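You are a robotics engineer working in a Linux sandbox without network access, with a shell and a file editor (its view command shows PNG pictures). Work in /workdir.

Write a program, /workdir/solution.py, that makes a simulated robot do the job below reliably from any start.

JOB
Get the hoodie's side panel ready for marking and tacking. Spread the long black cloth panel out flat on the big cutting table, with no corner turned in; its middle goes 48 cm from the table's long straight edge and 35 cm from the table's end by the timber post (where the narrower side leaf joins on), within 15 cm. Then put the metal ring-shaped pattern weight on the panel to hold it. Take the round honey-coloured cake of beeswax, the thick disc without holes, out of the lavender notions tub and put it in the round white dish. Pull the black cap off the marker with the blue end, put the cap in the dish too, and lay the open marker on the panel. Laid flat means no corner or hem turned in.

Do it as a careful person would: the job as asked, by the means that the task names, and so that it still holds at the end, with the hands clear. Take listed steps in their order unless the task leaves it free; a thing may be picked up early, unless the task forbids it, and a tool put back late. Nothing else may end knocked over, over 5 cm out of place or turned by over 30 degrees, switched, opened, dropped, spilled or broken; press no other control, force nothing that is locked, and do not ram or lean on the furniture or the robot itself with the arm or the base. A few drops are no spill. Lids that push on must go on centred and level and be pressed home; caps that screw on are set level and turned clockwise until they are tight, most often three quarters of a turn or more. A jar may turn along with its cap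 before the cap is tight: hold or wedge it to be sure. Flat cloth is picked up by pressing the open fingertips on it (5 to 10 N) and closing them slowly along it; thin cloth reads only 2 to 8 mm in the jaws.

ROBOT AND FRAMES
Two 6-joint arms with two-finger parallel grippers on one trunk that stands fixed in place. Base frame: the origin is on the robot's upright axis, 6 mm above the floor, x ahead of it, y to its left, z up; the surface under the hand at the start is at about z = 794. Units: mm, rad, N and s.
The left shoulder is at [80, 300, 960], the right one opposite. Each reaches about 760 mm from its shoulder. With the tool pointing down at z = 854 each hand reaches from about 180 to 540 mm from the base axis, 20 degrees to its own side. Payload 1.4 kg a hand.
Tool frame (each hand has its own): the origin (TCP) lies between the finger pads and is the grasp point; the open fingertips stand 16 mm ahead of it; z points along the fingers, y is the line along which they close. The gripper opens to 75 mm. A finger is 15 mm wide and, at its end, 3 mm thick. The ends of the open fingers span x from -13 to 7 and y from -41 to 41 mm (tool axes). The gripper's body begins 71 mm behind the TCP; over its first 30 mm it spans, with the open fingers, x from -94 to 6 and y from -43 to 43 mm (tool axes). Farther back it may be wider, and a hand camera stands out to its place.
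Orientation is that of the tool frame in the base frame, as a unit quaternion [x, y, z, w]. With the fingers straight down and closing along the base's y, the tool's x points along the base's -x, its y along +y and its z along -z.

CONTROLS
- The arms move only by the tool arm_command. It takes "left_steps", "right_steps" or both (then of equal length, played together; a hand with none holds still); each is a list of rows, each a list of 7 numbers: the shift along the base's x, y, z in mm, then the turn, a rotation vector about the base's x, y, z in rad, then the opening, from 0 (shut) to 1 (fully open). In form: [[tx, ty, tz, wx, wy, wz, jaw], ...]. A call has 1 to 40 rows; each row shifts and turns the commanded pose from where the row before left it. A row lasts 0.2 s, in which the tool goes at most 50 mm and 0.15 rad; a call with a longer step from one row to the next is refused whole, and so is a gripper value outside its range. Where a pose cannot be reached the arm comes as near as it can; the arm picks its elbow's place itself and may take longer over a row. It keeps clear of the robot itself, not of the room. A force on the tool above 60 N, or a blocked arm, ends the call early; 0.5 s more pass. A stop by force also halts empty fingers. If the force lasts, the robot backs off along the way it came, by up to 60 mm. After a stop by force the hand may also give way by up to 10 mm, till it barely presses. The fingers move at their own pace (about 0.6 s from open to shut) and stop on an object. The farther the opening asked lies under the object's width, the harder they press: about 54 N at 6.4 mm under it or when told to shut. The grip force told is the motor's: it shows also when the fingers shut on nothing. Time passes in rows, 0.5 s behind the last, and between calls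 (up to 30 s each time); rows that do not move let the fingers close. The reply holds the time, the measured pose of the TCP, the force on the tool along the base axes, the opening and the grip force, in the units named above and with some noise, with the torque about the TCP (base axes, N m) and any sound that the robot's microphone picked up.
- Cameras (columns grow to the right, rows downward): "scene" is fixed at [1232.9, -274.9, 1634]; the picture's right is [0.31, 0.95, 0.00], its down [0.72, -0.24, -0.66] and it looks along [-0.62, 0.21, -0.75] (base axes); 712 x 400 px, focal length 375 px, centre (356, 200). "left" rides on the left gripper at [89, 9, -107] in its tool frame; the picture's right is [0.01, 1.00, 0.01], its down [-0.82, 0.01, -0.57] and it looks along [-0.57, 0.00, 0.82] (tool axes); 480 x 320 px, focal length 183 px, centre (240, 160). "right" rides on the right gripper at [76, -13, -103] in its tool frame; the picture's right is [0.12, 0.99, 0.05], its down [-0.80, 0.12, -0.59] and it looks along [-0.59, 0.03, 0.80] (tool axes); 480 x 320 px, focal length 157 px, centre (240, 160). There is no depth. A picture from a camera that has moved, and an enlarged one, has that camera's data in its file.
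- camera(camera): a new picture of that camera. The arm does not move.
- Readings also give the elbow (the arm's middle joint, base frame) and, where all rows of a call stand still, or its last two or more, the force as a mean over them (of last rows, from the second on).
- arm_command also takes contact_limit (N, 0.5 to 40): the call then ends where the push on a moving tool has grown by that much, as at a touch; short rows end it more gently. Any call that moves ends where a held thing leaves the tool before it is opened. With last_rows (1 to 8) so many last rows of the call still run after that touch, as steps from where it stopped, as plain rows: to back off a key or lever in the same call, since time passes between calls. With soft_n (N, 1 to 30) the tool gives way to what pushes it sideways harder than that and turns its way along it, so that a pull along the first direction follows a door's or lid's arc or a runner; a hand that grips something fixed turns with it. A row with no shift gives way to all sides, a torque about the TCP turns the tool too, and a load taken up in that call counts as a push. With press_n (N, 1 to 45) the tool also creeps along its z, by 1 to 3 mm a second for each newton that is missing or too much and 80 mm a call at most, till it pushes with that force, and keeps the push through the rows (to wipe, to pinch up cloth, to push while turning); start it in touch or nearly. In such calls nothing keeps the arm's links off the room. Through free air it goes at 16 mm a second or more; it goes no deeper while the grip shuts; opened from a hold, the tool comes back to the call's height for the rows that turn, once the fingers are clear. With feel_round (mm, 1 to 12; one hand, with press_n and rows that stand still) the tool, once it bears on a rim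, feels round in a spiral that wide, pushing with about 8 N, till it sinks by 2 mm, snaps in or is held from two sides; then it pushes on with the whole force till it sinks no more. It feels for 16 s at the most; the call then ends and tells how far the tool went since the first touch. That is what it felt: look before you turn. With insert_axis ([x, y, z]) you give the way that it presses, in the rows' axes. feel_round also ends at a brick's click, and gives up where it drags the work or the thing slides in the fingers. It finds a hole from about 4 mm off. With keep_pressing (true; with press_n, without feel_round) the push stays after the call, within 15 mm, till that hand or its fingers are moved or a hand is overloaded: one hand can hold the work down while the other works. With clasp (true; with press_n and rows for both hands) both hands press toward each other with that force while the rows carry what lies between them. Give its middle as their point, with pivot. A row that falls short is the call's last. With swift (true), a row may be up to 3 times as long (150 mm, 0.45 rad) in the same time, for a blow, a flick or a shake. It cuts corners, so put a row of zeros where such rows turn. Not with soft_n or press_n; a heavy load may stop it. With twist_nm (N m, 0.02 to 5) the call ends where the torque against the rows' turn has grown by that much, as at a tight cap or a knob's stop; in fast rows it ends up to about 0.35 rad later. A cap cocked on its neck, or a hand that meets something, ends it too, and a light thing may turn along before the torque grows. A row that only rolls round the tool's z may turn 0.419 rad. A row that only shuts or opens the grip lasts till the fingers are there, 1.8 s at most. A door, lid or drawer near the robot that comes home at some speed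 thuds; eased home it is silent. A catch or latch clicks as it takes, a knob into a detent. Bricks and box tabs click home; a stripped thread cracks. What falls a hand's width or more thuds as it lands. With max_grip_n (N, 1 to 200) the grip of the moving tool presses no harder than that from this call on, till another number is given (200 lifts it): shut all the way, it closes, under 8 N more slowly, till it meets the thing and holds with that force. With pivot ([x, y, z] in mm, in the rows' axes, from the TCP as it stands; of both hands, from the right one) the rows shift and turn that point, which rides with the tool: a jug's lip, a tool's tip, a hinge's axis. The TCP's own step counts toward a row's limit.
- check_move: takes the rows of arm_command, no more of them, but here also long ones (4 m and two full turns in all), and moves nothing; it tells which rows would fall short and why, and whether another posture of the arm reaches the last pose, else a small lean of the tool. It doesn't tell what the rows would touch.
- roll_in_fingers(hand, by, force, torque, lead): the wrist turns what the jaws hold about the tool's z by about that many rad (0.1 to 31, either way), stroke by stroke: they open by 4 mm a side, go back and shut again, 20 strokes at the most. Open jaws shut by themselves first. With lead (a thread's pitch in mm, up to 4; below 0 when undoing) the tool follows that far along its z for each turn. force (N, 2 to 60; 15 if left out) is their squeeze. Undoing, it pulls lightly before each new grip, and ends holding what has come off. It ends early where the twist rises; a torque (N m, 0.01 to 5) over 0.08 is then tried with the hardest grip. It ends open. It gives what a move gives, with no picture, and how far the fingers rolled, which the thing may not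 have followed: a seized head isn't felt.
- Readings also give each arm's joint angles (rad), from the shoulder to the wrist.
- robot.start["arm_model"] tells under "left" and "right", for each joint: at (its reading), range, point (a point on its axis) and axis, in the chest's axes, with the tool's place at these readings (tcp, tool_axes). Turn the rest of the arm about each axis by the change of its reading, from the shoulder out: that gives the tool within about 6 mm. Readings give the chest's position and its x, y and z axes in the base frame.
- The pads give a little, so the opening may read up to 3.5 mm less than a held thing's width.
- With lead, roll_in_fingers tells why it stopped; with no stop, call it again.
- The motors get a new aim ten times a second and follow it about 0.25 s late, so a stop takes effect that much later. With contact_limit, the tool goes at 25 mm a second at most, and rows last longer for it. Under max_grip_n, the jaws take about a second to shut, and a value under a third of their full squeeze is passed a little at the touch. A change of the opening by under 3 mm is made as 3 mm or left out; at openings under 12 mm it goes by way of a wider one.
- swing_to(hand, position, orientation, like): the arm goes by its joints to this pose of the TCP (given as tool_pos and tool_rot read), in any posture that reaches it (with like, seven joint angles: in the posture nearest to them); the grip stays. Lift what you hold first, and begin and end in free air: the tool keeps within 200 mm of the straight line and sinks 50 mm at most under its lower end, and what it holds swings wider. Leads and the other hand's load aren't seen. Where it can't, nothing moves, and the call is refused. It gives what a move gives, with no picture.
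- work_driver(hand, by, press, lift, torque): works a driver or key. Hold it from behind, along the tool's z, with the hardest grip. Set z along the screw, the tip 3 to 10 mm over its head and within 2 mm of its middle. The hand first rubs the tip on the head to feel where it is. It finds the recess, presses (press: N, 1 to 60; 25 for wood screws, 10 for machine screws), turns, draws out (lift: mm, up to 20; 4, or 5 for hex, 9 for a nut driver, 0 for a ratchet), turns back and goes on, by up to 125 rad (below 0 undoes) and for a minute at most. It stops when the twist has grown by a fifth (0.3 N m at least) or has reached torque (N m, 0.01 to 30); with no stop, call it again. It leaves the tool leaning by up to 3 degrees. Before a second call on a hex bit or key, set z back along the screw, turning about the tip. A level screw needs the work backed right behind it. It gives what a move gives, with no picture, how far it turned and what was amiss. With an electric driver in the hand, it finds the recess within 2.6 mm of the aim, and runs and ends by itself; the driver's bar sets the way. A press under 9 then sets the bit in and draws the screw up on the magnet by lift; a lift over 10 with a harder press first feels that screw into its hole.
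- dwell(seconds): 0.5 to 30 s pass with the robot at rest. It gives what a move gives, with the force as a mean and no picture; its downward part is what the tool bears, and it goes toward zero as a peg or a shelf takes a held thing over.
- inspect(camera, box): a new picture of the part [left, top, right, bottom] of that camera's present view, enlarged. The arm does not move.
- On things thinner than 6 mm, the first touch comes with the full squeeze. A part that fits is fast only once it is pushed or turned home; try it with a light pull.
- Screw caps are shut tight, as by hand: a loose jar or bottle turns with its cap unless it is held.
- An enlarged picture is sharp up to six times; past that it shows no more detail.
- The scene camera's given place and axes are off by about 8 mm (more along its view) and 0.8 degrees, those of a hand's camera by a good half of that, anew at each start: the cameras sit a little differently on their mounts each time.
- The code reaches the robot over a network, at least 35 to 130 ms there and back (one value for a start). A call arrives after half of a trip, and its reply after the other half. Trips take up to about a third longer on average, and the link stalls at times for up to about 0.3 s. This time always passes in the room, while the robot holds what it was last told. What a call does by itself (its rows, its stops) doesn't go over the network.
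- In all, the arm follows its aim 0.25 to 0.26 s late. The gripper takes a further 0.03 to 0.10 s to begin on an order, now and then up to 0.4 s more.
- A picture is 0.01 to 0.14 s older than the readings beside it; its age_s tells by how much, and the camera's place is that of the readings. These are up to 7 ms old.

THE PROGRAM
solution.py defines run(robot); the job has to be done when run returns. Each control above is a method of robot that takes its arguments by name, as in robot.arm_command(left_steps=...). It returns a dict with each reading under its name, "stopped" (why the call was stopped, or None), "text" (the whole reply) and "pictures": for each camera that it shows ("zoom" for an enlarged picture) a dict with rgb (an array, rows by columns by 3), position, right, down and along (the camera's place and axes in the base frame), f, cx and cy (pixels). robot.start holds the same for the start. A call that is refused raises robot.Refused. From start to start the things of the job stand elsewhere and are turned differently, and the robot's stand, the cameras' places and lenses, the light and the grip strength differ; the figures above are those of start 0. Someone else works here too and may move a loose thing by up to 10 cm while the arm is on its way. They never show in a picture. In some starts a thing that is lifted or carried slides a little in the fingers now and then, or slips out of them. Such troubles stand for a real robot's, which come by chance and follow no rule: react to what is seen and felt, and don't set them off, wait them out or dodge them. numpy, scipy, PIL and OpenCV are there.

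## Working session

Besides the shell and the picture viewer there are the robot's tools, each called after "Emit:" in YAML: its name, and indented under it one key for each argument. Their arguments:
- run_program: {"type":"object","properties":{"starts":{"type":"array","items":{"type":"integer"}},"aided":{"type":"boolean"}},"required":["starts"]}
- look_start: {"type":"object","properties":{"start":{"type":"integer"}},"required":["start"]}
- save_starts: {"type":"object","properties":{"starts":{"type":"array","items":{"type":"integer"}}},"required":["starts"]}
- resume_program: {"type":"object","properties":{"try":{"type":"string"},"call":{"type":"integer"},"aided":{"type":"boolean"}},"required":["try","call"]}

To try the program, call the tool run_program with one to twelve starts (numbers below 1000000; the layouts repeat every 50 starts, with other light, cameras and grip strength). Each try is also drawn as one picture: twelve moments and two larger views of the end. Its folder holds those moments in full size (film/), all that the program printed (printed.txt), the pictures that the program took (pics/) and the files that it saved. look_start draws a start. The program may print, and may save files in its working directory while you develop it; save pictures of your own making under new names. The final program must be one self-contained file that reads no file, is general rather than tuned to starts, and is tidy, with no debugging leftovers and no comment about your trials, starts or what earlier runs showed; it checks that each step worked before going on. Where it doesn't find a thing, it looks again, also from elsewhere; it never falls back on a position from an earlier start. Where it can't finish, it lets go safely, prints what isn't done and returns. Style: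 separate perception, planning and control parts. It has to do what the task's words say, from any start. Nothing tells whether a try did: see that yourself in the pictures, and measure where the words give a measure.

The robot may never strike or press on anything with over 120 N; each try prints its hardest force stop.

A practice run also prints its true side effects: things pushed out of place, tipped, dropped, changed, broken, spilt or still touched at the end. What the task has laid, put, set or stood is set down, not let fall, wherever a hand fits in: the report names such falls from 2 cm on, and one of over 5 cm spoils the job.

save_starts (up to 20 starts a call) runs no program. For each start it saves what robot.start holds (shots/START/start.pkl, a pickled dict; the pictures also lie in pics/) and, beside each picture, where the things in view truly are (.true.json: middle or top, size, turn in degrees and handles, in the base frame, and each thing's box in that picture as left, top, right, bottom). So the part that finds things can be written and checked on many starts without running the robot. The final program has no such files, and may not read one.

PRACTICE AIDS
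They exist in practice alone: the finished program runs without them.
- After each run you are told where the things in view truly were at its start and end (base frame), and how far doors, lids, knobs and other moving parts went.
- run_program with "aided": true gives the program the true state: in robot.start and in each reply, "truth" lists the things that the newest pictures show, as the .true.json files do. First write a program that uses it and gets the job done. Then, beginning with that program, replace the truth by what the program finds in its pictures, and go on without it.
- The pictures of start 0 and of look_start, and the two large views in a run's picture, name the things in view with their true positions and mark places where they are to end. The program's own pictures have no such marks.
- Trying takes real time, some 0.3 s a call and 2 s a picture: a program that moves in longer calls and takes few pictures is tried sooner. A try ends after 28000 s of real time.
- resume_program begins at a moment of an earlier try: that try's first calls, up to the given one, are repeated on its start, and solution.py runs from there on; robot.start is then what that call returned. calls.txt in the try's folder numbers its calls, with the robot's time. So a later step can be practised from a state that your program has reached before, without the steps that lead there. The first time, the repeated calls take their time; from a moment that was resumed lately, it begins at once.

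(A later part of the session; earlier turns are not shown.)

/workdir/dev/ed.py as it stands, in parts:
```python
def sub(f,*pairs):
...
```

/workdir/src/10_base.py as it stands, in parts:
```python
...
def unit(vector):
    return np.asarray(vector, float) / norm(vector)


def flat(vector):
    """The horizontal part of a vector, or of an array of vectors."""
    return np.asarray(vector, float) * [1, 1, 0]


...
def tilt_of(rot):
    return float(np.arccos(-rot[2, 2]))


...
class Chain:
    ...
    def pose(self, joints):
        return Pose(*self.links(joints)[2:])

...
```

```bash
cd /workdir && cat src/40_plan.py src/50_control.py
```

```text
# ======================================================================================
# Planning
# ======================================================================================

TIP_CORNER = np.array([6.0, 0.0, FINGERTIP])      # where tilted fingers touch a flat top
PAD = np.array([1.0, 0.0, 12.0])                  # the part of the pads that takes low things
CAP_IN_HAND = np.array([-7.0, 0.0, 6.0])          # the cap's middle, when it is pulled off
SLIDE_OPENING, SLIDE_TILT, SLIDE_REACH = 66.0, 36 * DEG, 622.0
WAX_OPENING, WAX_TILT = 54.0, 30 * DEG
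MARKER_OPENING, MARKER_TILT, BAND_TO_GRIP = 46.0, 10 * DEG, 20.0
CAP_OPENING, CAP_TILT = 52.0, 45 * DEG


class Obstacle:
    """An upright convex prism around some points, grown by a radius, up to a height."""

    def __init__(self, points, radius=0.0, top=0.0):
        self.support = (np.atleast_2d(points) @ COMPASS.T).max(axis=0) + radius
        self.top = top

    def aside(self, points):
        """How far points lie outside its ground plan; negative inside."""
        return (points @ COMPASS.T - self.support).max(axis=-1)

    def gap(self, points):
        low = points[points[:, 2] < self.top + 40]
        return np.maximum(self.aside(low), low[:, 2] - self.top).min(initial=40.0)


SHOULDER_BAR = Obstacle(box((-40, 125), (-390, 390), (0,)), 0, 905)


def clearance(points, obstacles):
    return min((obstacle.gap(points) for obstacle in obstacles), default=40.0)


def room_beside(points, obstacles):
    return min(obstacle.aside(points).min() for obstacle in obstacles)


def ranked(options):
    """The options of (score, option) pairs, the best first."""
    return [option for _, option in sorted(options, key=lambda pair: -pair[0])]


def best_of(options):
    return next(iter(ranked(options)), None)


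def standing(place, rot):
    """The pose in which the fingertips stand on a flat top, with their pads over a place on it."""
    return Pose(at_height(place - rot @ PAD, place[2] - (rot @ TIP_CORNER)[2]), rot)


def plan_route(chain, start, end, body, obstacles, table_z, pace):
    """The lowest way from one pose to another on which the body keeps clear of the obstacles."""
    options = []
    for lift in (40, 55, 75, 100, 125, 150, 175):
        up, over = (chain.within_reach(pose.raised_to(table_z + lift)) for pose in (start, end))
        if up is None or over is None:
            continue
        across = chain.swing(up, over, pace)
        swept = np.vstack([pose.carry(body) for pose in across])
        gap = min(clearance(swept, obstacles), swept[:, 2].min() - table_z)
        options.append((gap, start.line_to(up, pace) + across + over.line_to(end, pace)))
        if gap > 18:
            break
    return best_of(options)


def plan_pose(chain, poses, opening, obstacles):
    """Of (cost, pose) pairs, a cheap pose that is within reach and leaves the hand room."""
    hand = hand_points(opening)
    return best_of((min(clearance(pose.carry(hand), obstacles), 25) - cost, pose)
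                   for cost, pose in poses if chain.reaches(pose, pose.shifted(20 * UP)))


# ---- Moving the panel

def plan_slide(chain, panel, goal, obstacles):
    """Hand poses that slide the panel by its middle toward the goal without it meeting a thing.

    The panel may be turned on the way, and its near end should stay within easy reach.
    """
    hem, hand = panel.outline[::8] - panel.middle, hand_points(SLIDE_OPENING)
    outward, distance = unit(flat(goal - chain.foot)), norm(flat(goal - chain.foot))
    options = []
    for reach, aside, twist in itertools.product(
            min(distance, SLIDE_REACH) + np.arange(-60, 21, 20), range(-50, 51, 25),
            np.arange(-30, 76, 15) * DEG):
        end = at_height(chain.foot + reach * outward + aside * np.cross(UP, outward),
                        panel.middle[2])
        miss, stretch = np.hypot(distance - reach, aside), max(reach - SLIDE_REACH, 0)
        rot = attitude(yaw_of(end - chain.foot), SLIDE_TILT + stretch / 5 * DEG)
        if miss > GOAL_TOLERANCE - 5 or not chain.reaches(standing(end, rot)):
            continue
        near_end = norm(flat(end - panel.length / 2 * heading(panel.yaw + twist) - chain.foot))
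        hand_gap = clearance(standing(end, rot).carry(hand), obstacles)
        for turned_by in (0.1, 0.3, 0.6):
            stages = [(panel.middle + part * (end - panel.middle), twist * min(1, part / turned_by))
                      for part in np.linspace(0, 1, 21)]
            swept = np.vstack([middle + hem @ turn(angle * UP).T for middle, angle in stages[1:]])
            cloth_gap = room_beside(swept, obstacles)
            score = (min(cloth_gap, hand_gap + 10, 32) + 3 * min(cloth_gap - 10, 0)
                     - (miss / 50) ** 3 - 0.15 * max(near_end - 450, 0) - 0.2 * stretch
                     - 2 * abs(twist) + turned_by)
            options.append((score, [standing(middle, turn((angle - twist) * UP) @ rot)
                                    for middle, angle in stages]))
    return next((way for way in ranked(options) if chain.reaches(*way)), None)


def plan_smoothing(chain, panel, spread):
    """Hand poses that draw out the part of the hem that falls short the most, if within reach."""
    shortfall, options = panel.shortfall(spread), []
    for outward, short, opposite in zip(COMPASS, shortfall, np.roll(shortfall, len(COMPASS) // 2)):
        reach = panel.outline @ outward
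        hem = panel.outline[reach > reach.max() - 15].mean(axis=0)
        start = hem + 25 * unit(panel.middle - hem)
        rot = attitude(yaw_of(start - chain.foot), SLIDE_TILT)
        way = [standing(start + pull * outward, rot)
               for pull in np.linspace(0, short + max(opposite, 0) + 10, 8)]
        options.append((short + 0.5 * opposite, way))
    return next((way for way in ranked(options) if chain.reaches(*way)), None)


# ---- Grasps

def plan_ring_grasp(chain, ring, obstacles):
    """A grasp across the ring, tilted as far as it takes to reach out to the panel with it."""
    foot = ring.pos - RING_HEIGHT * UP
    outward = yaw_of(foot - chain.foot)
    poses = ((4 * abs(yaw) - 30 * tilt, standing(foot, attitude(outward + yaw, tilt)))
             for yaw in np.arange(-90, 91, 10) * DEG for tilt in degrees(34, 28, 20, 10))
    return plan_pose(chain, poses, MAX_OPENING, obstacles)


def plan_wax_grasp(chain, wax, obstacles):
    """A grasp across the wax that faces its bulky neighbour, so that the fingers pass beside it."""
    foot = wax.pos - WAX_HEIGHT * UP
    outside = [obstacle for obstacle in obstacles if obstacle.aside(foot) > 0]
    if wax.axis is None or outside == obstacles:
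        outward = yaw_of(foot - chain.foot)
        yaws = [(4 * abs(off), outward + off) for off in np.arange(-90, 91, 10) * DEG]
    else:
        yaws = [(30 * abs(off), yaw_of(wax.axis) + off) for off in degrees(0, 5, -5, 10, -10)]
    poses = ((cost + 30 * abs(tilt - WAX_TILT), standing(foot, attitude(yaw, tilt)))
             for cost, yaw in yaws for tilt in WAX_TILT + degrees(0, 3, 6, -8))
    return plan_pose(chain, poses, WAX_OPENING, outside)


def plan_marker_grasp(chain, marker, obstacles):
    """The grasp for working with the marker: by its blue end, with the tip under the camera."""
    foot = marker.pos + BAND_TO_GRIP * marker.axis - BAND_HEIGHT * UP
    poses = ((100 * abs(off), standing(foot, attitude(yaw_of(-marker.axis) + off, MARKER_TILT)))
             for off in degrees(0, 10, -10))
    return plan_pose(chain, poses, MARKER_OPENING, obstacles)


def marker_in_hand():
    """The gripped point of the marker's axis and the way to its tip, in the tool frame."""
    grasp = standing(np.zeros(3), attitude(0, MARKER_TILT))
    return grasp.local(MARKER_RADIUS * UP), -grasp.rot[0]


def plan_rod_grasp(chain, foot, axis, obstacles):
    """Any grasp across a lying rod. If it is a little askew, the fingers straighten it."""
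    poses = ((40 * abs(off) + 10 * tilt, standing(foot, attitude(yaw_of(way * axis) + off, tilt)))
             for way in (1, -1) for off in degrees(0, 15, -15, 30, -30) for tilt in degrees(22, 35))
    return plan_pose(chain, poses, MARKER_OPENING, obstacles)


def plan_any_marker_grasp(chain, marker, obstacles):
    middle = marker.pos + (MARKER_LENGTH / 2 - BAND_TO_END) * marker.axis
    return plan_rod_grasp(chain, middle - BAND_HEIGHT * UP, marker.axis, obstacles)


def plan_cap_grasp(chain, cap, obstacles):
    return plan_rod_grasp(chain, cap.pos - CAP_RADIUS * UP, cap.axis, obstacles)


class Meeting:
    """How the two hands meet at the marker: one holds the barrel, the other the cap.

    The hands lie over to either side, which keeps the pull's lever on the weak wrists short,
    and high enough for them to spring apart when the cap gives.
    """
    place = np.array([390.0, -180.0, 935.0])
    level = turn(-30 * DEG * UP)
    axes = level @ turn([0, 15 * DEG, 0])
    to_tip = -axes[:, 0]
    cap = Pose.putting(CAP_IN_HAND, place, axes @ attitude(0, CAP_TILT, -52 * DEG))
    barrel = Pose.putting(marker_in_hand()[0],
                          place - (BAND_TO_CAP + CAP_LENGTH / 2 - BAND_TO_GRIP) * to_tip,
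                          axes @ attitude(0, MARKER_TILT, 61 * DEG))
    camera_places = place + np.array([[-120, 95, 90], [-105, 55, 130], [-115, 5, 125]]) @ level.T
    looking = axes @ attitude(0, CAP_TILT - 6 * DEG, -52 * DEG)


# ---- Places to set things down

def plan_ring_spot(chain, panel, tilt, obstacles):
    """The pose that sets the ring down on the panel, as near to its middle as the arm reaches."""
    spots = [(back, panel.middle - back * heading(panel.yaw)) for back in range(0, 121, 10)]
    poses = ((0.3 * back + 40 * more + 4 * abs(yaw),
              standing(spot, attitude(yaw_of(spot - chain.foot) + yaw, tilt + more)))
             for back, spot in spots for more in degrees(0, 3, 6) for yaw in degrees(0, 20, 40))
    return plan_pose(chain, poses, MAX_OPENING, obstacles)


def plan_wax_spot(chain, spot, tilt, obstacles):
    outward = yaw_of(spot - chain.foot)
    poses = ((4 * abs(yaw) + 60 * more, standing(spot, attitude(outward + yaw, tilt + more)))
             for yaw in np.arange(-60, 61, 10) * DEG for more in degrees(0, 4, 8))
    return plan_pose(chain, poses, WAX_OPENING, obstacles)


def plan_cap_spot(chain, dish, wax, cap, obstacles):
    """The pose that lays the cap into the dish beside the wax; `cap` is its axis in the hand."""
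    hand, options = hand_points(30), []
    outward, table_z = yaw_of(dish - chain.foot), dish[2] - DISH_HEIGHT
    for side, yaw, tilt, roll in itertools.product(COMPASS[::3], np.arange(-30, 76, 15) * DEG,
                                                   np.arange(20, 46, 5) * DEG, degrees(0, -15, -30)):
        spot, rot = dish + 29 * side - 14 * UP, attitude(outward + yaw, tilt, roll)
        axis = rot @ unit(cap[-1] - cap[0])
        score = (min(norm(flat(spot - wax)), 38) - 8 * abs(axis @ side) - 25 * abs(axis[2])
                 - 8 * abs(roll))
        options.append((score, Pose.putting(cap.mean(axis=0), spot, rot)))
    return next((pose for pose in ranked(options) if chain.reaches(pose, pose.shifted(35 * UP))
                 and clearance(pose.carry(hand), obstacles) > 15
                 and pose.carry(CAMERA_PARTS[0])[:, 2].min() > table_z + 18), None)


def plan_marker_spot(chain, panel, obstacles):
    """The pose that lays the open marker wholly on the panel, clear of what lies there."""
    cloth, hand, options = Obstacle(panel.outline), hand_points(30), []
    stretch = BAND_TO_END + BAND_TO_GRIP - np.linspace(0, MARKER_LENGTH, 9)
    grip = marker_in_hand()[0]
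    for along, across, yaw in itertools.product(range(-130, 100, 10), range(-40, 41, 10),
                                                panel.yaw + np.arange(-70, 71, 10) * DEG):
        spot = panel.middle + turn(panel.yaw * UP) @ [along, across, MARKER_RADIUS]
        points = spot + np.outer(stretch, heading(yaw))
        margin, gap = -cloth.aside(points).max(), room_beside(points, obstacles) - MARKER_RADIUS
        if margin > -10 and gap > 5:
            options += [(min(margin, 30) + min(gap, 22) - 25 * abs(roll) - 70 * more,
                         (spot, yaw, MARKER_TILT + more, roll))
                        for roll in np.arange(-30, 31, 10) * DEG for more in degrees(0, 4, 8)]
    poses = (Pose.putting(grip, spot, attitude(*angles)) for spot, *angles in ranked(options))
    return next((pose for pose in poses if chain.reaches(pose, pose.shifted(20 * UP))
                 and clearance(pose.carry(hand), obstacles) > 6), None)


def plan_spare_spot(chain, spine, tilt, handy_for, edge, obstacles):
    """The pose that sets a held thing down on the bare table, where it is handy for an arm.

    `spine` is the thing's middle line in the tool frame; it should end up pointing to that arm.
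    """
    hand, options = hand_points(MAX_OPENING), []
    for x, y, yaw in itertools.product(range(250, 520, 30), range(-520, 40, 30),
                                       np.arange(-110, 111, 20) * DEG):
        spot = np.array([x, y, edge.point[2]])
        pose = standing(spot, attitude(yaw_of(spot - chain.foot) + yaw, tilt))
        points, to_arm = pose.carry(spine), flat(handy_for.foot - spot)
        room = min(room_beside(points, obstacles), ((points - edge.point) @ edge.inward).min())
        options.append((min(room, 75) + 0.2 * (points[-1] - points[0]) @ unit(to_arm)
                        - 0.1 * abs(norm(to_arm) - 330), pose))
    return next((pose for pose in ranked(options) if chain.reaches(pose, pose.shifted(30 * UP))
                 and clearance(pose.carry(hand), obstacles) > 10), None)


# ======================================================================================
# Control
# ======================================================================================

class Trouble(Exception):
    """A step did not go as it should; the message tells what was seen or felt."""


def need(result, trouble):
    """Passes a result on; where there is none, raises this trouble."""
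    if not result:
        raise Trouble(trouble)
    return result


class Load(NamedTuple):
    """What a hand holds."""
    kind: "Kind"
    spine: np.ndarray                     # points of its middle line, in the tool frame
    tilt: float                           # of the hand, when the thing lies level


class Arm:
    """One arm with its hand. Its joints are soft, so the pose it aims at is kept track of."""

    def __init__(self, rig, name):
        self.rig, self.name = rig, name
        start = rig.readings
        self.chain = Chain(start["arm_model"][name], np.array(start["chest position"]))
        self.aim, self.jaw = self.pose, min(self.opening, MAX_OPENING)
        self.load = None
        self.camera = self.pose.local(np.array(start["pictures"][name]["position"]))
        self.camera_shift = None

    def reading(self, key):
        return np.array(self.rig.readings[f"{self.name}_{key}"], float)

    @property
    def pose(self):
        return Pose(self.reading("tool_pos"), Rotation.from_quat(self.reading("tool_rot")).as_matrix())

    @property
    def opening(self):
        return float(self.reading("opening"))

    def body(self):
        """Points of the hand and of what it holds, in the tool frame."""
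        hand = hand_points(max(self.opening, self.jaw))
        if not self.load:
            return hand
        girth = self.load.kind.radius * COMPASS[::6] @ attitude(0, self.load.tilt)
        return np.vstack([hand, *(point + girth for point in self.load.spine)])

    def holds(self, kind):
        return bool(self.load) and self.load.kind is kind

    def play(self, poses, **options):
        self.rig.play({self: poses}, **options)

    def line(self, pose, pace=30.0):
        self.play(pose and self.aim.line_to(pose, pace))

    def move(self, pose, pace=12.0):
        """A straight move that ends in this pose itself, by aiming off as much as the arm sags."""
        now = self.pose
        aim = Pose(self.aim.pos + pose.pos - now.pos, pose.rot @ now.rot.T @ self.aim.rot)
        if self.chain.solve(aim, 0.02) is None:
            aim = self.chain.within_reach(aim)
        self.play(aim and self.aim.line_to(aim, pace))

    def settle(self, pose, tolerance=2.0):
        for _ in range(4):
            self.move(pose)
            if norm(self.pose.pos - pose.pos) < tolerance:
                return

    def touch_down(self, pose, early, late):
        """Lowers the hand onto a pose, feeling from `early` above it to `late` below it.

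        The hand has touched when it stays behind its sinking aim; tells whether it has.
        """
        self.move(pose.shifted((early + 12) * UP))
        self.move(pose.shifted(early * UP), 6.0)
        return self.sink(pose, late)

    def sink(self, pose, late):
        free_lag, borne = self.pose.pos[2] - self.aim.pos[2], 0.0
        while self.pose.pos[2] > pose.pos[2] - late:
            before = self.pose.pos
            self.line(Pose(self.aim.pos + 0.7 * flat(pose.pos - before) - 5 * UP,
                           turn(0.5 * turn_of(pose.rot @ self.pose.rot.T)) @ self.aim.rot), 6.0)
            lag = self.pose.pos[2] - self.aim.pos[2]
            if before[2] - self.pose.pos[2] > 3:
                free_lag = lag
            borne = lag - free_lag
            if borne > 8 and lag > 12:
                return True
        return False

    def ease(self):
        """Lets up on what the hand stands on."""
        self.line(self.aim.shifted(6 * UP))

    def lift_off(self, height):
        """Takes the load off the fingertips where they are, then rises."""
        here = self.pose
        self.play(self.aim.line_to(here, 10.0) + here.line_to(here.shifted(8 * UP), 8.0))
        self.move(self.chain.within_reach(here.shifted(height * UP)) or here)

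    def push(self, poses, force, pace=8.0):
        """Goes through the poses while pushing on what the hand touches with this force."""
        aims = [self.aim]
        for pose in poses:
            aim = self.chain.pushing(pose, force)
            if aim is None:
                raise Trouble(f"the {self.name} hand cannot push there")
            aims += aims[-1].line_to(aim, pace)
        self.play(aims[1:])

    def open_to(self, opening):
        self.jaw, self.load = min(opening, MAX_OPENING), None
        self.play([self.aim])

    def grip(self, load):
        """Shuts the fingers on a thing; lets go again if they do not stop at its width."""
        before, width = self.jaw, 2 * load.kind.radius
        self.jaw = 0.0
        self.play([self.aim] * 4, max_grip_n=load.kind.grip_force)
        shut = self.opening
        if not width - 5 < shut < width + 5:
            self.open_to(before)
            raise Trouble(f"the fingers shut to {shut:.0f} mm, which is not the {load.kind.name}")
        self.load = load


class Rig:
    """The robot: its latest readings, its two arms and its cameras."""

    def __init__(self, robot):
        self.robot, self.readings = robot, robot.start
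        self.arms = self.left, self.right = Arm(self, "left"), Arm(self, "right")
        self.scene_camera = View.of(robot.start["pictures"]["scene"])
        self.scene_shift = np.zeros(3)
        self.heard_pop = False

    def other(self, arm):
        return self.left if arm is self.right else self.right

    def play(self, ways, **options):
        """Aims each of these arms at its poses one after the other, a row each."""
        for arm, poses in ways.items():
            need(poses and all(poses), f"the {arm.name} hand cannot reach there")
        for first in range(0, max(map(len, ways.values())), 40):
            steps = {}
            for arm, poses in ways.items():
                aims = [arm.aim, *poses[first:first + 40]]
                steps[f"{arm.name}_steps"] = [
                    [*map(float, [*(b.pos - a.pos), *turn_of(b.rot @ a.rot.T), arm.jaw / MAX_OPENING])]
                    for a, b in zip(aims, aims[1:])]
            try:
                self.readings = self.robot.arm_command(**steps, **options)
            except self.robot.Refused as refusal:
                raise Trouble(f"a move was refused: {refusal}") from refusal
            cut_short = self.readings["stopped"] or (
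                "out of reach" in self.readings["text"] and "an arm fell short of its aim")
            for arm, poses in ways.items():
                arm.aim = arm.pose if cut_short else poses[first:first + 40][-1]
            self.heard_pop |= "heard: pop" in self.readings["text"]
            self.check_loads()
            need(not cut_short, cut_short)

    def check_loads(self):
        empty = [arm for arm in self.arms if arm.load and arm.opening < 1.2 * arm.load.kind.radius]
        lost = " and the ".join(arm.load.kind.name for arm in empty)
        for arm in empty:
            arm.load = None
        need(not empty, f"the {lost} slipped out of the fingers")

    def rest(self):
        """Lets the arms and fingers come to rest."""
        self.readings = self.robot.dwell(seconds=1.5)
        self.check_loads()

    def pull_apart(self, puller, holder, direction):
        """Pulls harder and harder with both hands; tells whether what they hold has come apart."""
        pulls = {puller: direction, holder: -direction}
        aims = {arm: arm.aim for arm in pulls}
        span = (puller.pose.pos - holder.pose.pos) @ direction
        most = min(arm.chain.strength(aims[arm], direction) for arm in pulls)

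        def ramp(first, last):
            self.play({arm: [arm.chain.pushing(aims[arm], force * pull)
                             for force in most * np.linspace(first, last, 13)[1:]]
                       for arm, pull in pulls.items()})

        for first, last in itertools.pairwise((0, 0.4, 0.5, 0.6, 0.7, 0.8, 0.9, 1)):
            ramp(first, last)
            dbg('pull', last * most, (puller.pose.pos - holder.pose.pos) @ direction - span)
            if (puller.pose.pos - holder.pose.pos) @ direction > span + 50:
                return True
        ramp(1, 0)
        return False

    def mask_arms(self, view, arms, carrier=None):
        for arm in arms:
            parts = [arm.pose.carry(part) for part in hand_parts(arm.opening)]
            if arm is not carrier:
                joints = arm.chain.links(arm.reading("joint angles")[arm.chain.used])[0]
                girth = box(*[(-35, 35)] * 3)
                parts += [arm.pose.carry(part) for part in CAMERA_PARTS]
                parts += [np.vstack([a + girth, b + girth]) for a, b in zip(joints, joints[1:5])]
            view.hide(parts, 3 if arm is carrier else 20)
        return view

    def hand_view(self, arm, mask_other=True):
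        view = View.of(self.robot.camera(camera=arm.name)["pictures"][arm.name])
        if arm.camera_shift is not None:
            view.origin += arm.pose.rot @ arm.camera_shift
        return self.mask_arms(view, self.arms if mask_other else [arm], arm)

    def scene_view(self, near=None, half_size=0.0):
        """The scene camera's view, or the part of it around a place, enlarged."""
        if near is None:
            picture = self.robot.camera(camera="scene")["pictures"]["scene"]
        else:
            camera, near = self.scene_camera, near - self.scene_shift
            size = np.array(camera.hidden.shape[::-1])
            half = np.array([1.2, 1.0]) * half_size * camera.focal / camera.depth(near)
            middle = np.clip(camera.project(near), half, size - half)
            frame = np.concatenate([middle - half, middle + half]).astype(int).tolist()
            picture = self.robot.inspect(camera="scene", box=frame)["pictures"]["zoom"]
        view = View.of(picture)
        view.origin += self.scene_shift
        return self.mask_arms(view, self.arms)
```

```bash
cd /workdir && cat src/60_job.py
```

```text
# ======================================================================================
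# The job
# ======================================================================================

class Kind(NamedTuple):
    """One of the things of the job: how it is found, its shape, and how it is gripped."""
    name: str
    find: Callable
    top: float                            # height over the table at which it is sighted
    radius: float                         # half its width between the fingers
    ends: tuple = None                    # of a long thing, along its axis from where it is sighted
    plan_grasp: Callable = None
    opening: float = MAX_OPENING
    grip_force: float = 50.0

    def spine(self, sighting):
        """Points along the thing's middle line."""
        if self.ends is None:
            return np.array([sighting.pos])
        return sighting.pos + np.outer(np.linspace(*self.ends, 7), sighting.axis)


DISH = Kind("dish", find_dish, DISH_HEIGHT, DISH_RADIUS)
RING = Kind("ring weight", find_ring, RING_HEIGHT, RING_RADIUS, None, plan_ring_grasp)
WAX = Kind("beeswax", find_wax, TUB_FLOOR + WAX_HEIGHT, WAX_RADIUS, None, plan_wax_grasp,
           WAX_OPENING, 25.0)
MARKER = Kind("marker", find_marker, BAND_HEIGHT, MARKER_RADIUS,
              (-BAND_TO_END, MARKER_LENGTH - BAND_TO_END), plan_any_marker_grasp, MARKER_OPENING, 55.0)
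CAP = Kind("cap", find_cap, CAP_RADIUS, CAP_RADIUS, (-15, 15), plan_cap_grasp, MARKER_OPENING, 45.0)

PARKING = {"left": Pose(np.array([250.0, 480, 1000]), attitude(30 * DEG, 10 * DEG)),
           "right": Pose(np.array([170.0, -600, 1000]), attitude(-40 * DEG, 10 * DEG))}
WAITING = Pose(np.array([470.0, -540, 0]), attitude(-25 * DEG, 15 * DEG))     # with a load
# Places from which the hands overlook the work area: hand, x, y, heading and tilt in degrees.
LOOKOUTS = (("right", 310, -300, 0, 3), ("right", 330, -110, 10, 5), ("right", 310, -480, 0, 3),
            ("right", 500, -330, 0, 15), ("right", 490, -170, 10, 15), ("left", 330, 90, -5, 5),
            ("left", 330, 250, 0, 3), ("right", 260, -200, -40, 0))
ATTEMPTS = 5


class Bench:
    """What is known of the work area, and the ways to look at it."""

    def __init__(self, rig):
        self.rig = rig
        self.table_z = TABLE_Z
        self.edge = self.panel = self.tub = None
        self.other_cloth = []
        self.things = {}

    def obstacles(self, *without):
        """The robot's body and all that is known to stand on the table, but for these kinds."""
        z = self.table_z
        found = [SHOULDER_BAR, *(Obstacle(outline, 0, z + 10) for outline in self.other_cloth)]
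        if self.tub is not None:
            found.append(Obstacle(self.tub, 0, z + (TUB_HEIGHT if WAX in without else 100)))
        return found + [Obstacle(kind.spine(thing), kind.radius, z + kind.top + 4)
                        for kind, thing in self.things.items() if kind not in without]

    def travel(self, arm, pose, *without):
        """Takes a hand to a pose, or as near as it reaches, over whatever is in the way."""
        pose = need(arm.chain.within_reach(pose), f"the {arm.name} hand cannot reach there")
        pace = 25.0 if arm.load else 45.0
        if norm(pose.pos - arm.pose.pos) < 60 and norm(turn_of(pose.rot @ arm.pose.rot.T)) < 0.3:
            arm.line(pose, pace)
        else:
            arm.play(plan_route(arm.chain, arm.aim, pose, arm.body(), self.obstacles(*without),
                                self.table_z, pace))

    def park(self, *arms):
        """Takes hands out of the way. A hand that holds something stays over the table."""
        for arm in arms or self.rig.arms:
            pose = WAITING.raised_to(self.table_z + 45) if arm.load else PARKING[arm.name]
            if norm(arm.aim.pos - pose.pos) > 40 and not (arm.load and arm is self.rig.left):
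                self.travel(arm, pose)

    def note(self, kind, view, near=None):
        """Looks for a thing in a view, and remembers where it is if it is there."""
        if kind is not WAX and self.tub is not None:
            view = replace(view, hidden=view.hidden.copy())
            view.hide([0.88 * self.tub + 0.12 * self.tub.mean(axis=0)], 0)
        thing = kind.find(view, self.table_z + kind.top, near)
        if thing:
            self.things[kind] = thing
        return thing

    def glance(self, kind):
        """Looks for a thing with the scene camera: where it was, then all over the table."""
        known = self.things.get(kind)
        middle = np.array([420.0, self.tub[:, 1].min() - 190, self.table_z])
        return (known and self.note(kind, self.rig.scene_view(known.pos, 130), known.pos)
                or self.note(kind, self.rig.scene_view(middle, 250)))

    def lookouts(self, near):
        """Views from the free hands, from one place after another, the nearest first."""
        def distance(lookout):
            return norm(near[:2] - [100, 0] - lookout[1:3])

        for name, x, y, yaw, tilt in sorted(LOOKOUTS, key=distance):
            arm = getattr(self.rig, name)
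            if not arm.load:
                self.park(self.rig.other(arm))
                self.travel(arm, Pose(np.array([x, y, self.table_z + 165]),
                                      attitude(*degrees(yaw, tilt))))
                yield self.rig.hand_view(arm)

    def search(self, kind, near):
        """Finds a thing anywhere in the work area with the hands' cameras."""
        self.things.pop(kind, None)
        for view in self.lookouts(near):
            if self.note(kind, view, near) or self.note(kind, view):
                return self.things[kind]
        self.park()
        return need(self.glance(kind) or self.note(kind, self.rig.scene_view()),
                    f"the {kind.name} is nowhere to be seen")

    def locate(self, kind):
        """Where a thing is now."""
        known = self.things.get(kind)
        usual = self.tub.mean(axis=0) - [0, 80, 0] if kind is WAX else WORK_MIDDLE
        return self.glance(kind) or self.search(kind, known.pos if known else usual)

    def first_seen(self, find, near, name):
        """What a finder sees with the scene camera, or else with a hand's camera."""
        self.park()
        for view in itertools.chain([self.rig.scene_view()], self.lookouts(near)):
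            found = find(view, self.table_z)
            if found is not None:
                return found, view
        raise Trouble(f"the {name} is nowhere to be seen")

    def see_panel(self):
        near = self.panel.middle if self.panel else WORK_MIDDLE
        self.panel, view = self.first_seen(find_panel, near, "panel")
        self.other_cloth = find_other_cloth(view, self.panel)
        return self.panel

    def see_furniture(self):
        self.tub, _ = self.first_seen(find_tub, WORK_MIDDLE, "tub")
        self.edge, _ = self.first_seen(find_long_edge, WORK_MIDDLE, "table's long edge")

    def find_goal(self):
        """Measures out where the panel belongs, from the table's long edge and its end."""
        self.see_furniture()
        arm, end = self.rig.left, find_table_end(self.rig.scene_view(), self.edge)
        for y in (150, 50, 250):
            if end is None:
                self.travel(arm, Pose(np.array([580, y, self.table_z + 200]), attitude(0, 38 * DEG)))
                end = find_table_end(self.rig.hand_view(arm), self.edge)
        need(end is not None, "the table's end is not to be seen")
        return self.edge.goal(end)

    def calibrate(self, arm):
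        """Finds how a hand's camera sits, from its fingertips against the bare table."""
        toward = np.array([680.0, -120.0, 0.0]) - flat(arm.chain.foot)
        arm.jaw = MAX_OPENING
        for yaw in yaw_of(toward) + degrees(0, -12, 12, -24, -40, -55):
            if arm.camera_shift is None:
                self.park(self.rig.other(arm))
                place = at_height(arm.chain.foot + 410 * heading(yaw), self.table_z + 160)
                self.travel(arm, Pose(place, attitude(yaw, 8 * DEG)))
                pos, rot = arm.pose
                view = self.rig.hand_view(arm).moved(pos, rot.T, -pos)
                arm.camera_shift = find_camera_shift(view, arm.opening)

    def align_scene_camera(self):
        """Shifts the scene camera so that it sees the panel where the right hand does."""
        arm, panel = self.rig.right, self.panel
        for back in (130, 170, 90):
            self.travel(arm, Pose(panel.middle - back * heading(panel.yaw) + 100 * UP,
                                  attitude(panel.yaw)))
            by_hand = match_panel(self.rig.hand_view(arm), panel)
            by_scene = match_panel(self.rig.scene_view(), panel)
            if by_hand and by_scene:
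                self.rig.scene_shift += flat(by_hand.middle - by_scene.middle)
                return
        raise Trouble("the right hand does not see the panel")

    def felt_table(self, arm):
        """Takes the table's height from fingertips that stand on it."""
        rise = arm.pose.carry(TIP_CORNER)[2] - self.table_z
        self.table_z += rise
        self.edge.point[2] += rise
        self.rig.scene_shift[2] += rise


class Handler:
    """Takes things up and sets them down."""

    def __init__(self, rig, bench):
        self.rig, self.bench = rig, bench

    def close_in(self, arm, kind, plan_grasp):
        """Brings a hand over a thing until two looks agree on its place; returns the grasp."""
        bench = self.bench
        thing, grasp, height = bench.things[kind], None, 80
        for _ in range(8):
            bench.park(self.rig.other(arm))
            grasp = grasp or need(plan_grasp(arm.chain, thing, bench.obstacles(kind)),
                                  f"the {kind.name} is out of the {arm.name} hand's reach")
            stand_off = 20 * backward(grasp) if kind is WAX else 0
            bench.travel(arm, grasp.shifted(height * UP + stand_off))
            seen = bench.note(kind, self.rig.hand_view(arm), thing.pos)
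            if not seen or norm(flat(seen.pos - thing.pos)) > 30:
                thing, grasp, height = seen or bench.search(kind, thing.pos), None, 80
                continue
            change, thing = seen.pos - thing.pos, seen
            grasp = (grasp.shifted(change) if thing.axis is None
                     else plan_grasp(arm.chain, thing, bench.obstacles(kind)))
            if height < 80 and norm(change) < 10 and grasp:
                return grasp
            height = 50
        raise Trouble(f"the {kind.name} was not seen twice in the same place")

    def take(self, arm, kind, plan_grasp):
        """Grips a thing where it lies, and lifts it."""
        if arm.load:
            self.put_aside(arm)
        arm.jaw = kind.opening
        grasp = self.close_in(arm, kind, plan_grasp)
        touched = arm.touch_down(grasp, kind.top + 4, 15)
        if kind is WAX:
            arm.open_to(2 * kind.radius + 2)          # slip in between it and its neighbours
            arm.sink(Pose(at_height(arm.pose.pos, grasp.pos[2]), grasp.rot), 10)
        elif touched and arm is self.rig.right and abs(arm.pose.pos[2] - grasp.pos[2]) < 12:
            self.bench.felt_table(arm)
        arm.ease()
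        arm.grip(Load(kind, grasp.local(kind.spine(self.bench.things[kind])), tilt_of(grasp.rot)))
        del self.bench.things[kind]
        arm.lift_off(14 if kind is WAX else 25)
        if kind is WAX:
            for back, up in ((12, 35), (20, 65)):
                arm.move(grasp.shifted(back * backward(grasp) + up * UP))

    def able(self, arms, kind, plan_grasp):
        """The first of these hands that can grasp a thing, or None."""
        thing, obstacles = self.bench.things[kind], self.bench.obstacles(kind)
        return next((arm for arm in arms if plan_grasp(arm.chain, thing, obstacles)), None)

    def fetch(self, kind, arms, plan_grasp=None):
        """Gets a thing into one of these hands; if it lies awkwardly, it is moved first."""
        plan_grasp = plan_grasp or kind.plan_grasp
        for _ in range(3):
            for arm in self.rig.arms:
                if arm.holds(kind) and arm in arms:
                    return arm
                if arm.holds(kind):
                    self.put_aside(arm)
            self.bench.locate(kind)
            arm = self.able(arms, kind, plan_grasp)
            if arm:
                self.take(arm, kind, plan_grasp)
                return arm
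            helper = need(self.able(self.rig.arms[::-1], kind, kind.plan_grasp),
                          f"the {kind.name} is out of reach")
            self.take(helper, kind, kind.plan_grasp)
            self.put_aside(helper)
        raise Trouble(f"the {kind.name} cannot be brought to hand")

    def set_down(self, arm, pose, late=25):
        """Lowers what a hand holds until it bears, at most `late` below the pose, and lets go."""
        kind, spine, _ = arm.load
        if arm.touch_down(pose, 10, late):
            arm.ease()
        points = arm.pose.carry(spine)
        arm.open_to(arm.opening + 10)
        axis = kind.ends and unit(flat(points[-1] - points[0]))
        self.bench.things[kind] = Sighting(points[0] - (kind.ends[0] * axis if kind.ends else 0), axis)
        arm.lift_off(45)

    def put_aside(self, arm):
        """Sets what a hand holds down on a bare spot of the table."""
        bench, (kind, spine, tilt) = self.bench, arm.load
        obstacles = bench.obstacles() + [Obstacle(bench.panel.outline, 0, bench.table_z)]
        spot = need(plan_spare_spot(arm.chain, spine, tilt, self.rig.right.chain, bench.edge,
                                    obstacles), f"there is no bare spot for the {kind.name}")
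        bench.park(self.rig.other(arm))
        bench.travel(arm, spot.shifted(35 * UP))
        self.set_down(arm, spot)
        bench.park(arm)

    def put_on_panel(self, arm, plan_spot):
        """Sets what a hand holds down on the panel, following the panel if that is moved."""
        bench = self.bench
        for _ in range(3):
            middle = at_height(bench.panel.middle, bench.table_z + 2)
            panel = bench.panel.moved(middle, bench.panel.yaw)
            spot = need(plan_spot(panel), f"the panel has no spot for the {arm.load.kind.name}")
            bench.travel(arm, spot.shifted(35 * UP))
            now = match_panel(self.rig.scene_view(), panel)
            if not now or norm(now.middle - panel.middle) < 12:
                break
            bench.panel = now
        self.set_down(arm, spot)

    def put_in_dish(self, arm, plan_spot, late):
        """Sets what a hand holds down in the dish, as the hand's own camera sees the dish."""
        bench = self.bench
        for _ in range(5):
            dish = bench.things.get(DISH) or bench.locate(DISH)
            spot = need(plan_spot(dish), f"the {arm.name} hand cannot reach into the dish")
            bench.travel(arm, spot.shifted(65 * UP), arm.load.kind)
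            seen = bench.note(DISH, self.rig.hand_view(arm), dish.pos)
            if not seen:
                bench.locate(DISH)
            elif norm(flat(seen.pos - dish.pos)) < 20:
                self.set_down(arm, spot.shifted(seen.pos - dish.pos), late)
                return
        raise Trouble("the dish was not seen twice in the same place")


class Job:
    """The steps of the job. Each one starts from the state of things and can be tried again."""

    def __init__(self, robot):
        self.rig = Rig(robot)
        self.left, self.right = self.rig.arms
        self.bench = Bench(self.rig)
        self.handler = Handler(self.rig, self.bench)
        self.goal = self.spread = None
        self.uncapped = False

    def steps(self):
        """Each step's name, what does it, and what tells that it is done."""
        return (("measuring out the panel's place", self.get_ready, lambda: self.goal is not None),
                ("spreading the panel", self.spread_panel, self.panel_is_spread),
                ("weighting the panel", self.weight_panel, lambda: self.is_on_panel(RING)),
                ("putting the beeswax in the dish", self.move_wax, lambda: self.is_in_dish(WAX)),
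                ("pulling the cap off", self.pull_cap, lambda: self.uncapped),
                ("putting the cap in the dish", self.move_cap, lambda: self.is_in_dish(CAP)),
                ("laying the marker on the panel", self.lay_marker,
                 lambda: self.is_on_panel(MARKER)))

    def get_ready(self):
        bench = self.bench
        for arm in self.rig.arms:
            arm.jaw = MAX_OPENING
            arm.line(arm.chain.within_reach(arm.aim.raised_to(960)))
        bench.see_furniture()
        bench.see_panel()
        for arm in self.rig.arms:
            bench.calibrate(arm)
        bench.align_scene_camera()
        self.spread = bench.see_panel()
        self.goal = bench.find_goal()

    # ---- Checks

    def panel_miss(self):
        return norm(flat(self.bench.panel.middle - self.goal))

    def panel_is_flat(self):
        panel = self.bench.panel
        dbg('flat', panel.shortfall(self.spread).max(), panel.area / self.spread.area, 'miss', self.panel_miss(), 'goal', self.goal)
        return panel.shortfall(self.spread).max() < 15 and panel.area > 0.88 * self.spread.area

    def panel_is_spread(self):
        self.bench.see_panel()
        return self.panel_is_flat() and self.panel_miss() < GOAL_TOLERANCE - 8

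    def lying(self, kind):
        """The middle line of a thing as it lies, with the hands clear; None if it is held."""
        if any(arm.holds(kind) for arm in self.rig.arms):
            return None
        self.bench.park()
        return kind.spine(self.bench.locate(kind))

    def is_on_panel(self, kind):
        points = self.lying(kind)
        if points is None:
            return False
        outside = Obstacle(self.bench.see_panel().outline).aside(points)
        dbg('on panel', kind.name, outside)
        return np.median(outside) < -15 and outside.max() < 20

    def is_in_dish(self, kind):
        points = self.lying(kind)
        if points is None:
            return False
        off = norm(flat(points.mean(axis=0) - self.bench.locate(DISH).pos))
        dbg('in dish', kind.name, off)
        return off < DISH_RADIUS - kind.radius

    # ---- The panel

    def spread_panel(self):
        bench, arm = self.bench, self.right
        for kind in (RING, DISH, MARKER):
            bench.locate(kind)
        panel = bench.see_panel()
        if self.panel_is_flat():
            way = plan_slide(arm.chain, panel, self.goal, bench.obstacles())
        else:
            way = plan_smoothing(arm.chain, panel, self.spread)
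        self.drag(panel, need(way, "the hand cannot take the panel where it belongs"))

    def drag(self, panel, way):
        """Presses the open fingertips on the panel and takes it along."""
        bench, arm = self.bench, self.right
        arm.jaw = SLIDE_OPENING
        bench.park(self.left)
        bench.travel(arm, way[0].shifted(50 * UP))
        now = match_panel(self.rig.scene_view(), panel)
        need(now and norm(now.middle - panel.middle) < 20, "the panel is no longer where it was")
        need(arm.touch_down(way[0], 22, 35), "the fingers felt no table under the panel")
        bench.felt_table(arm)
        way = [pose.shifted((arm.pose.pos[2] - way[0].pos[2]) * UP) for pose in way]
        arm.push(way[:1], -7 * UP)
        arm.push(way[1:], -7 * UP + 1.5 * unit(flat(way[-1].pos - way[0].pos)))
        arm.lift_off(45)

    def weight_panel(self):
        arm = self.handler.fetch(RING, [self.right])
        self.handler.put_on_panel(arm, lambda panel: plan_ring_spot(
            arm.chain, panel, arm.load.tilt, self.bench.obstacles()))

    # ---- The wax

    def reaching_dish(self, arms, tilt):
        """Those of the hands that reach into the dish."""
        dish = self.bench.locate(DISH).pos
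        return [arm for arm in arms
                if plan_wax_spot(arm.chain, dish - 20 * UP, tilt, [SHOULDER_BAR])]

    def move_wax(self):
        """Sets the wax on the dish's floor, a little to one side to leave room for the cap."""
        def plan_spot(dish):
            away = unit(flat(dish.pos - self.left.chain.foot))
            return plan_wax_spot(arm.chain, dish.pos + 5 * away - (DISH_HEIGHT - DISH_FLOOR) * UP,
                                 arm.load.tilt, self.bench.obstacles(WAX, DISH))

        arm = self.handler.fetch(WAX, self.reaching_dish([self.right, self.left], WAX_TILT))
        self.handler.put_in_dish(arm, plan_spot, 25)

    # ---- The marker

    def pull_cap(self):
        holder, puller = self.handler.fetch(MARKER, [self.right], plan_marker_grasp), self.left
        self.bench.travel(holder, Meeting.barrel)
        holder.settle(Meeting.barrel, 3)
        self.grip_cap()
        start = puller.pose
        self.uncapped = need(self.rig.pull_apart(puller, holder, Meeting.to_tip),
                             "the cap does not come off")
        puller.line(start.shifted(25 * Meeting.to_tip))

    def grip_cap(self):
        """Finds the held marker's cap from several sides, and grips it."""
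        arm, views = self.left, []
        arm.jaw = CAP_OPENING
        lookouts = [Pose.putting(arm.camera, place, Meeting.looking)
                    for place in Meeting.camera_places]
        self.bench.travel(arm, lookouts[0].shifted([-30, 60, 0]))
        for lookout in lookouts:
            arm.move(lookout, 20)
            views.append(self.rig.hand_view(arm, mask_other=False))
        cap = find_held_cap(views, Meeting.place, Meeting.to_tip)
        need(cap is not None, "the cap is not to be seen on the held marker")
        grasp = Meeting.cap.shifted(cap - Meeting.place)
        before = grasp.shifted(grasp.rot @ [-25, 0, -28])
        arm.move(before.shifted(35 * UP), 20)
        arm.move(before)
        arm.settle(grasp)
        arm.grip(Load(CAP, grasp.local(CAP.spine(Sighting(cap, Meeting.to_tip))), 35 * DEG))
        DEVSHOT(self)

    def move_cap(self):
        bench = self.bench
        bench.park(self.right)
        wax_offset = bench.things[WAX].pos - bench.things[DISH].pos
        arm = self.handler.fetch(CAP, self.reaching_dish([self.left, self.right], CAP_TILT))
        self.handler.put_in_dish(arm, lambda dish: plan_cap_spot(
            arm.chain, dish.pos, dish.pos + wax_offset, arm.load.spine,
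            bench.obstacles(WAX, DISH)), -2)

    def lay_marker(self):
        arm = self.handler.fetch(MARKER, [self.right], plan_marker_grasp)
        self.bench.park(self.left)
        self.handler.put_on_panel(arm, lambda panel: plan_marker_spot(
            arm.chain, panel, self.bench.obstacles()))

    # ---- When something goes wrong

    def attempt(self, name, do, done):
        """Does a step until it is seen to be done; tells whether it is."""
        for tried in range(ATTEMPTS):
            try:
                if tried and done():
                    return True
                do()
                if done():
                    return True
                print(f"{name}: not right yet")
            except Trouble as trouble:
                print(f"{name}: {trouble}")
                self.get_clear()
        return False

    def get_clear(self):
        """After a trouble: parts the hands if both are at the marker, and lifts them clear."""
        self.uncapped |= self.rig.heard_pop
        with suppress(Trouble):
            self.rig.rest()
        with suppress(Trouble):
            if self.right.holds(MARKER) and not self.uncapped:
                self.rig.play({arm: [arm.pose] for arm in self.rig.arms})
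                if norm(self.left.pose.pos - Meeting.place) < 80:
                    self.left.open_to(CAP_OPENING)
                    self.left.line(self.left.pose.shifted(self.left.pose.rot @ [-35, 0, -45]))
        for arm in self.rig.arms:
            with suppress(Trouble):
                if arm.pose.pos[2] < self.bench.table_z + 50:
                    arm.lift_off(50)

    def finish(self):
        """Sets down whatever is still held, and takes the hands clear."""
        for arm in self.rig.arms:
            with suppress(Trouble):
                if arm.load:
                    self.handler.put_aside(arm)
                self.bench.park(arm)


def run(robot):
    job = Job(robot)
    steps = job.steps()
    left_over = list(itertools.dropwhile(lambda step: job.attempt(*step), steps))
    job.finish()
    if left_over:
        print("Not done: " + ", ".join(name for name, _, _ in left_over))
```

```bash
cd /workdir && cat dev/wrap.py build.sh dev/tr.sh dev/ed.py dev/none.py; ls; ls dev
```

```text
# ---- dev wrapper
import pickle, builtins, time, traceback
np.set_printoptions(precision=1,suppress=True,linewidth=200)
LOG=[];TRUTH={};_out=open('trace.txt','w')
def dbg(*a): builtins.print(f'[{len(LOG)-1}]',*a,file=_out,flush=True)
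def print(*a): dbg('PRINT',*a); builtins.print(*a)
def caller():
    return '<'.join(f.name for f in traceback.extract_stack()[-9:-2][::-1] if f.name not in('command','play','call','run','main','<module>','<lambda>'))
class Spy:
    def __init__(s,r): s._r=r; s.start=r.start; s.Refused=r.Refused; s.note('start',r.start,{})
    def note(s,tag,rep,kw):
        LOG.append((tag,dict(rep,kw=kw)))
        for x in rep.get('truth') or []: TRUTH[x['name']]=x
    def __getattr__(s,n):
        f=getattr(s._r,n)
        def call(**kw):
            rep=f(**kw); s.note(caller(),rep,kw)
            if n=='arm_command':
                ex=[l for l in rep['text'].split('\n') if not l.startswith(('t:','left_','right_','chest','right joints','left joints','stops so'))]
                if ex: dbg('TEXT',ex)
            return rep
        return call
_play=Arm.play
def play(self,poses,**o):
    try: _play(self,poses,**o)
    finally: dbg(f"t={self.rig.readings['t']:.0f} {self.name[0]} n={len(poses or [])}",self.pose.pos,'lag',self.pose.pos-self.aim.pos,turn_of(self.pose.rot@self.aim.rot.T)/DEG,'F',self.reading('wrist_force'),'T',self.reading('torque')*10,'o',self.opening,caller()[:50])
Arm.play=play
def _spyfind(name):
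    f=globals()[name]
    def g(view,*a,**k):
        r=f(view,*a,**k); d=r
        if isinstance(r,Panel): d=(r.middle,round(r.yaw/DEG),round(r.length),round(r.area))
        elif isinstance(r,np.ndarray) and r.ndim>1: d=r.mean(0)
        dbg(name,d); CALLS.append((len(LOG)-1,name,replace(view,rgb=view.rgb.astype(np.uint8)).__dict__,[x.__dict__ if isinstance(x,(Panel,Edge)) else x for x in a])); return r
    globals()[name]=g
CALLS=[]
for _n in [n for n in list(globals()) if n in('find_ring','find_dish','find_wax','find_marker','find_cap','find_panel','match_panel','find_table','find_table_end','find_camera_shift','find_tub')]: _spyfind(_n)
for _k in ('RING','WAX','DISH','MARKER','CAP'): globals()[_k]=globals()[_k]._replace(find=globals()[globals()[_k].find.__name__])
def DEVSHOT(job):
    job.rig.robot.camera(camera='right'); job.rig.robot.inspect(camera='left', box=[140, 120, 340, 300])
    pulls={job.left:Meeting.to_tip,job.right:-Meeting.to_tip}; most=min(a.chain.strength(a.aim,Meeting.to_tip) for a in pulls); st={}
    for a,p in pulls.items():
        w=[a.chain.pushing(a.aim,f*p) for f in np.linspace(0,most*1.2,13)]
        st[a.name+'_steps']=[[*map(float,[*(y.pos-x.pos),*turn_of(y.rot@x.rot.T),0])] for x,y in zip(w,w[1:])]
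    dbg('CHECK',most,job.rig.robot.check_move(**st)['text'][:300])
_run=globals().get('run')
def run(robot):
    try: (globals().get('main') or _run)(Spy(robot))
    except Exception:
        dbg(traceback.format_exc()); print("CRASH",traceback.format_exc()[-160:])
    finally: pickle.dump(LOG,open('log.pkl','wb')); pickle.dump(CALLS,open('calls.pkl','wb'))
def cloth():
    c=TRUTH['black side panel']; return c['centre'],c['lies_open'],c['top_z']
#!/bin/bash
cd /workdir; cat src/[0-9]*.py > dev/sol.py
if [ "$1" = final ]; then cp dev/sol.py solution.py; elif [ -n "$1" ]; then cat dev/sol.py dev/wrap.py "$@" > solution.py; fi
#!/bin/bash
# usage: tr.sh run start [from] [to]
awk -v a=${3:-0} -v b=${4:-9999} '{n=substr($1,2)+0; if($1 !~ /^\[/ || (n>=a && n<=b)) print}' /workdir/runs/$(printf %03d $1)_start$2/trace.txt | sed 's/  */ /g; s/\[ /[/g; s/ \]/]/g; s/<_run.*//; s/Sighting(pos=array//; s/, axis=None, capped=False)//; s/ F \[[^]]*\] T \[[^]]*\]//' | cut -c1-${W:-135}
def sub(f,*pairs):
    import glob
    f=glob.glob('/workdir/src/'+f+'*')[0]; s=open(f).read()
    for p in pairs:
        assert p[0] in s,p[0]
        if len(p)==2: s=s.replace(p[0],p[1],1)
        else:
            a=s.index(p[0]); b=s.index(p[1],a+1) if p[1] else len(s); s=s[:a]+p[2]+s[b:]
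    open(f,'w').write(s)

build.sh
dev
pics
runs
shots
solution.py
src
src_v1
start0
view
data.py
e1.py
e2.py
e3.py
e4.py
e5.py
ed.py
explib.py
kin.py
mont.py
none.py
o.png
pics.py
resume.py
s_meet.py
s_meet2.py
s_meet3.py
s_meet4.py
s_meet5.py
s_meet6.py
sol.py
t_det.py
t_held.py
t_pull.py
t_tab.py
t_tip.py
tr.sh
util.py
v1.py
v2.py
v3.py
wrap.py
x1.py
x_pull1.py
```

```bash
cd /workdir && python - <<'E'
import sys; sys.path.insert(0,'dev')
from ed import sub
sub('10',('''def tilt_of(rot):
    return float(np.arccos(-rot[2, 2]))
''','''def tilt_of(rot):
    return float(np.arccos(-rot[2, 2]))


def backward(pose):
    """The horizontal way from a hand's fingertips toward its camera."""
    return unit(flat(pose.rot[:, 0]))
'''))
E
./build.sh dev/none.py
```

```text
(no output)
```

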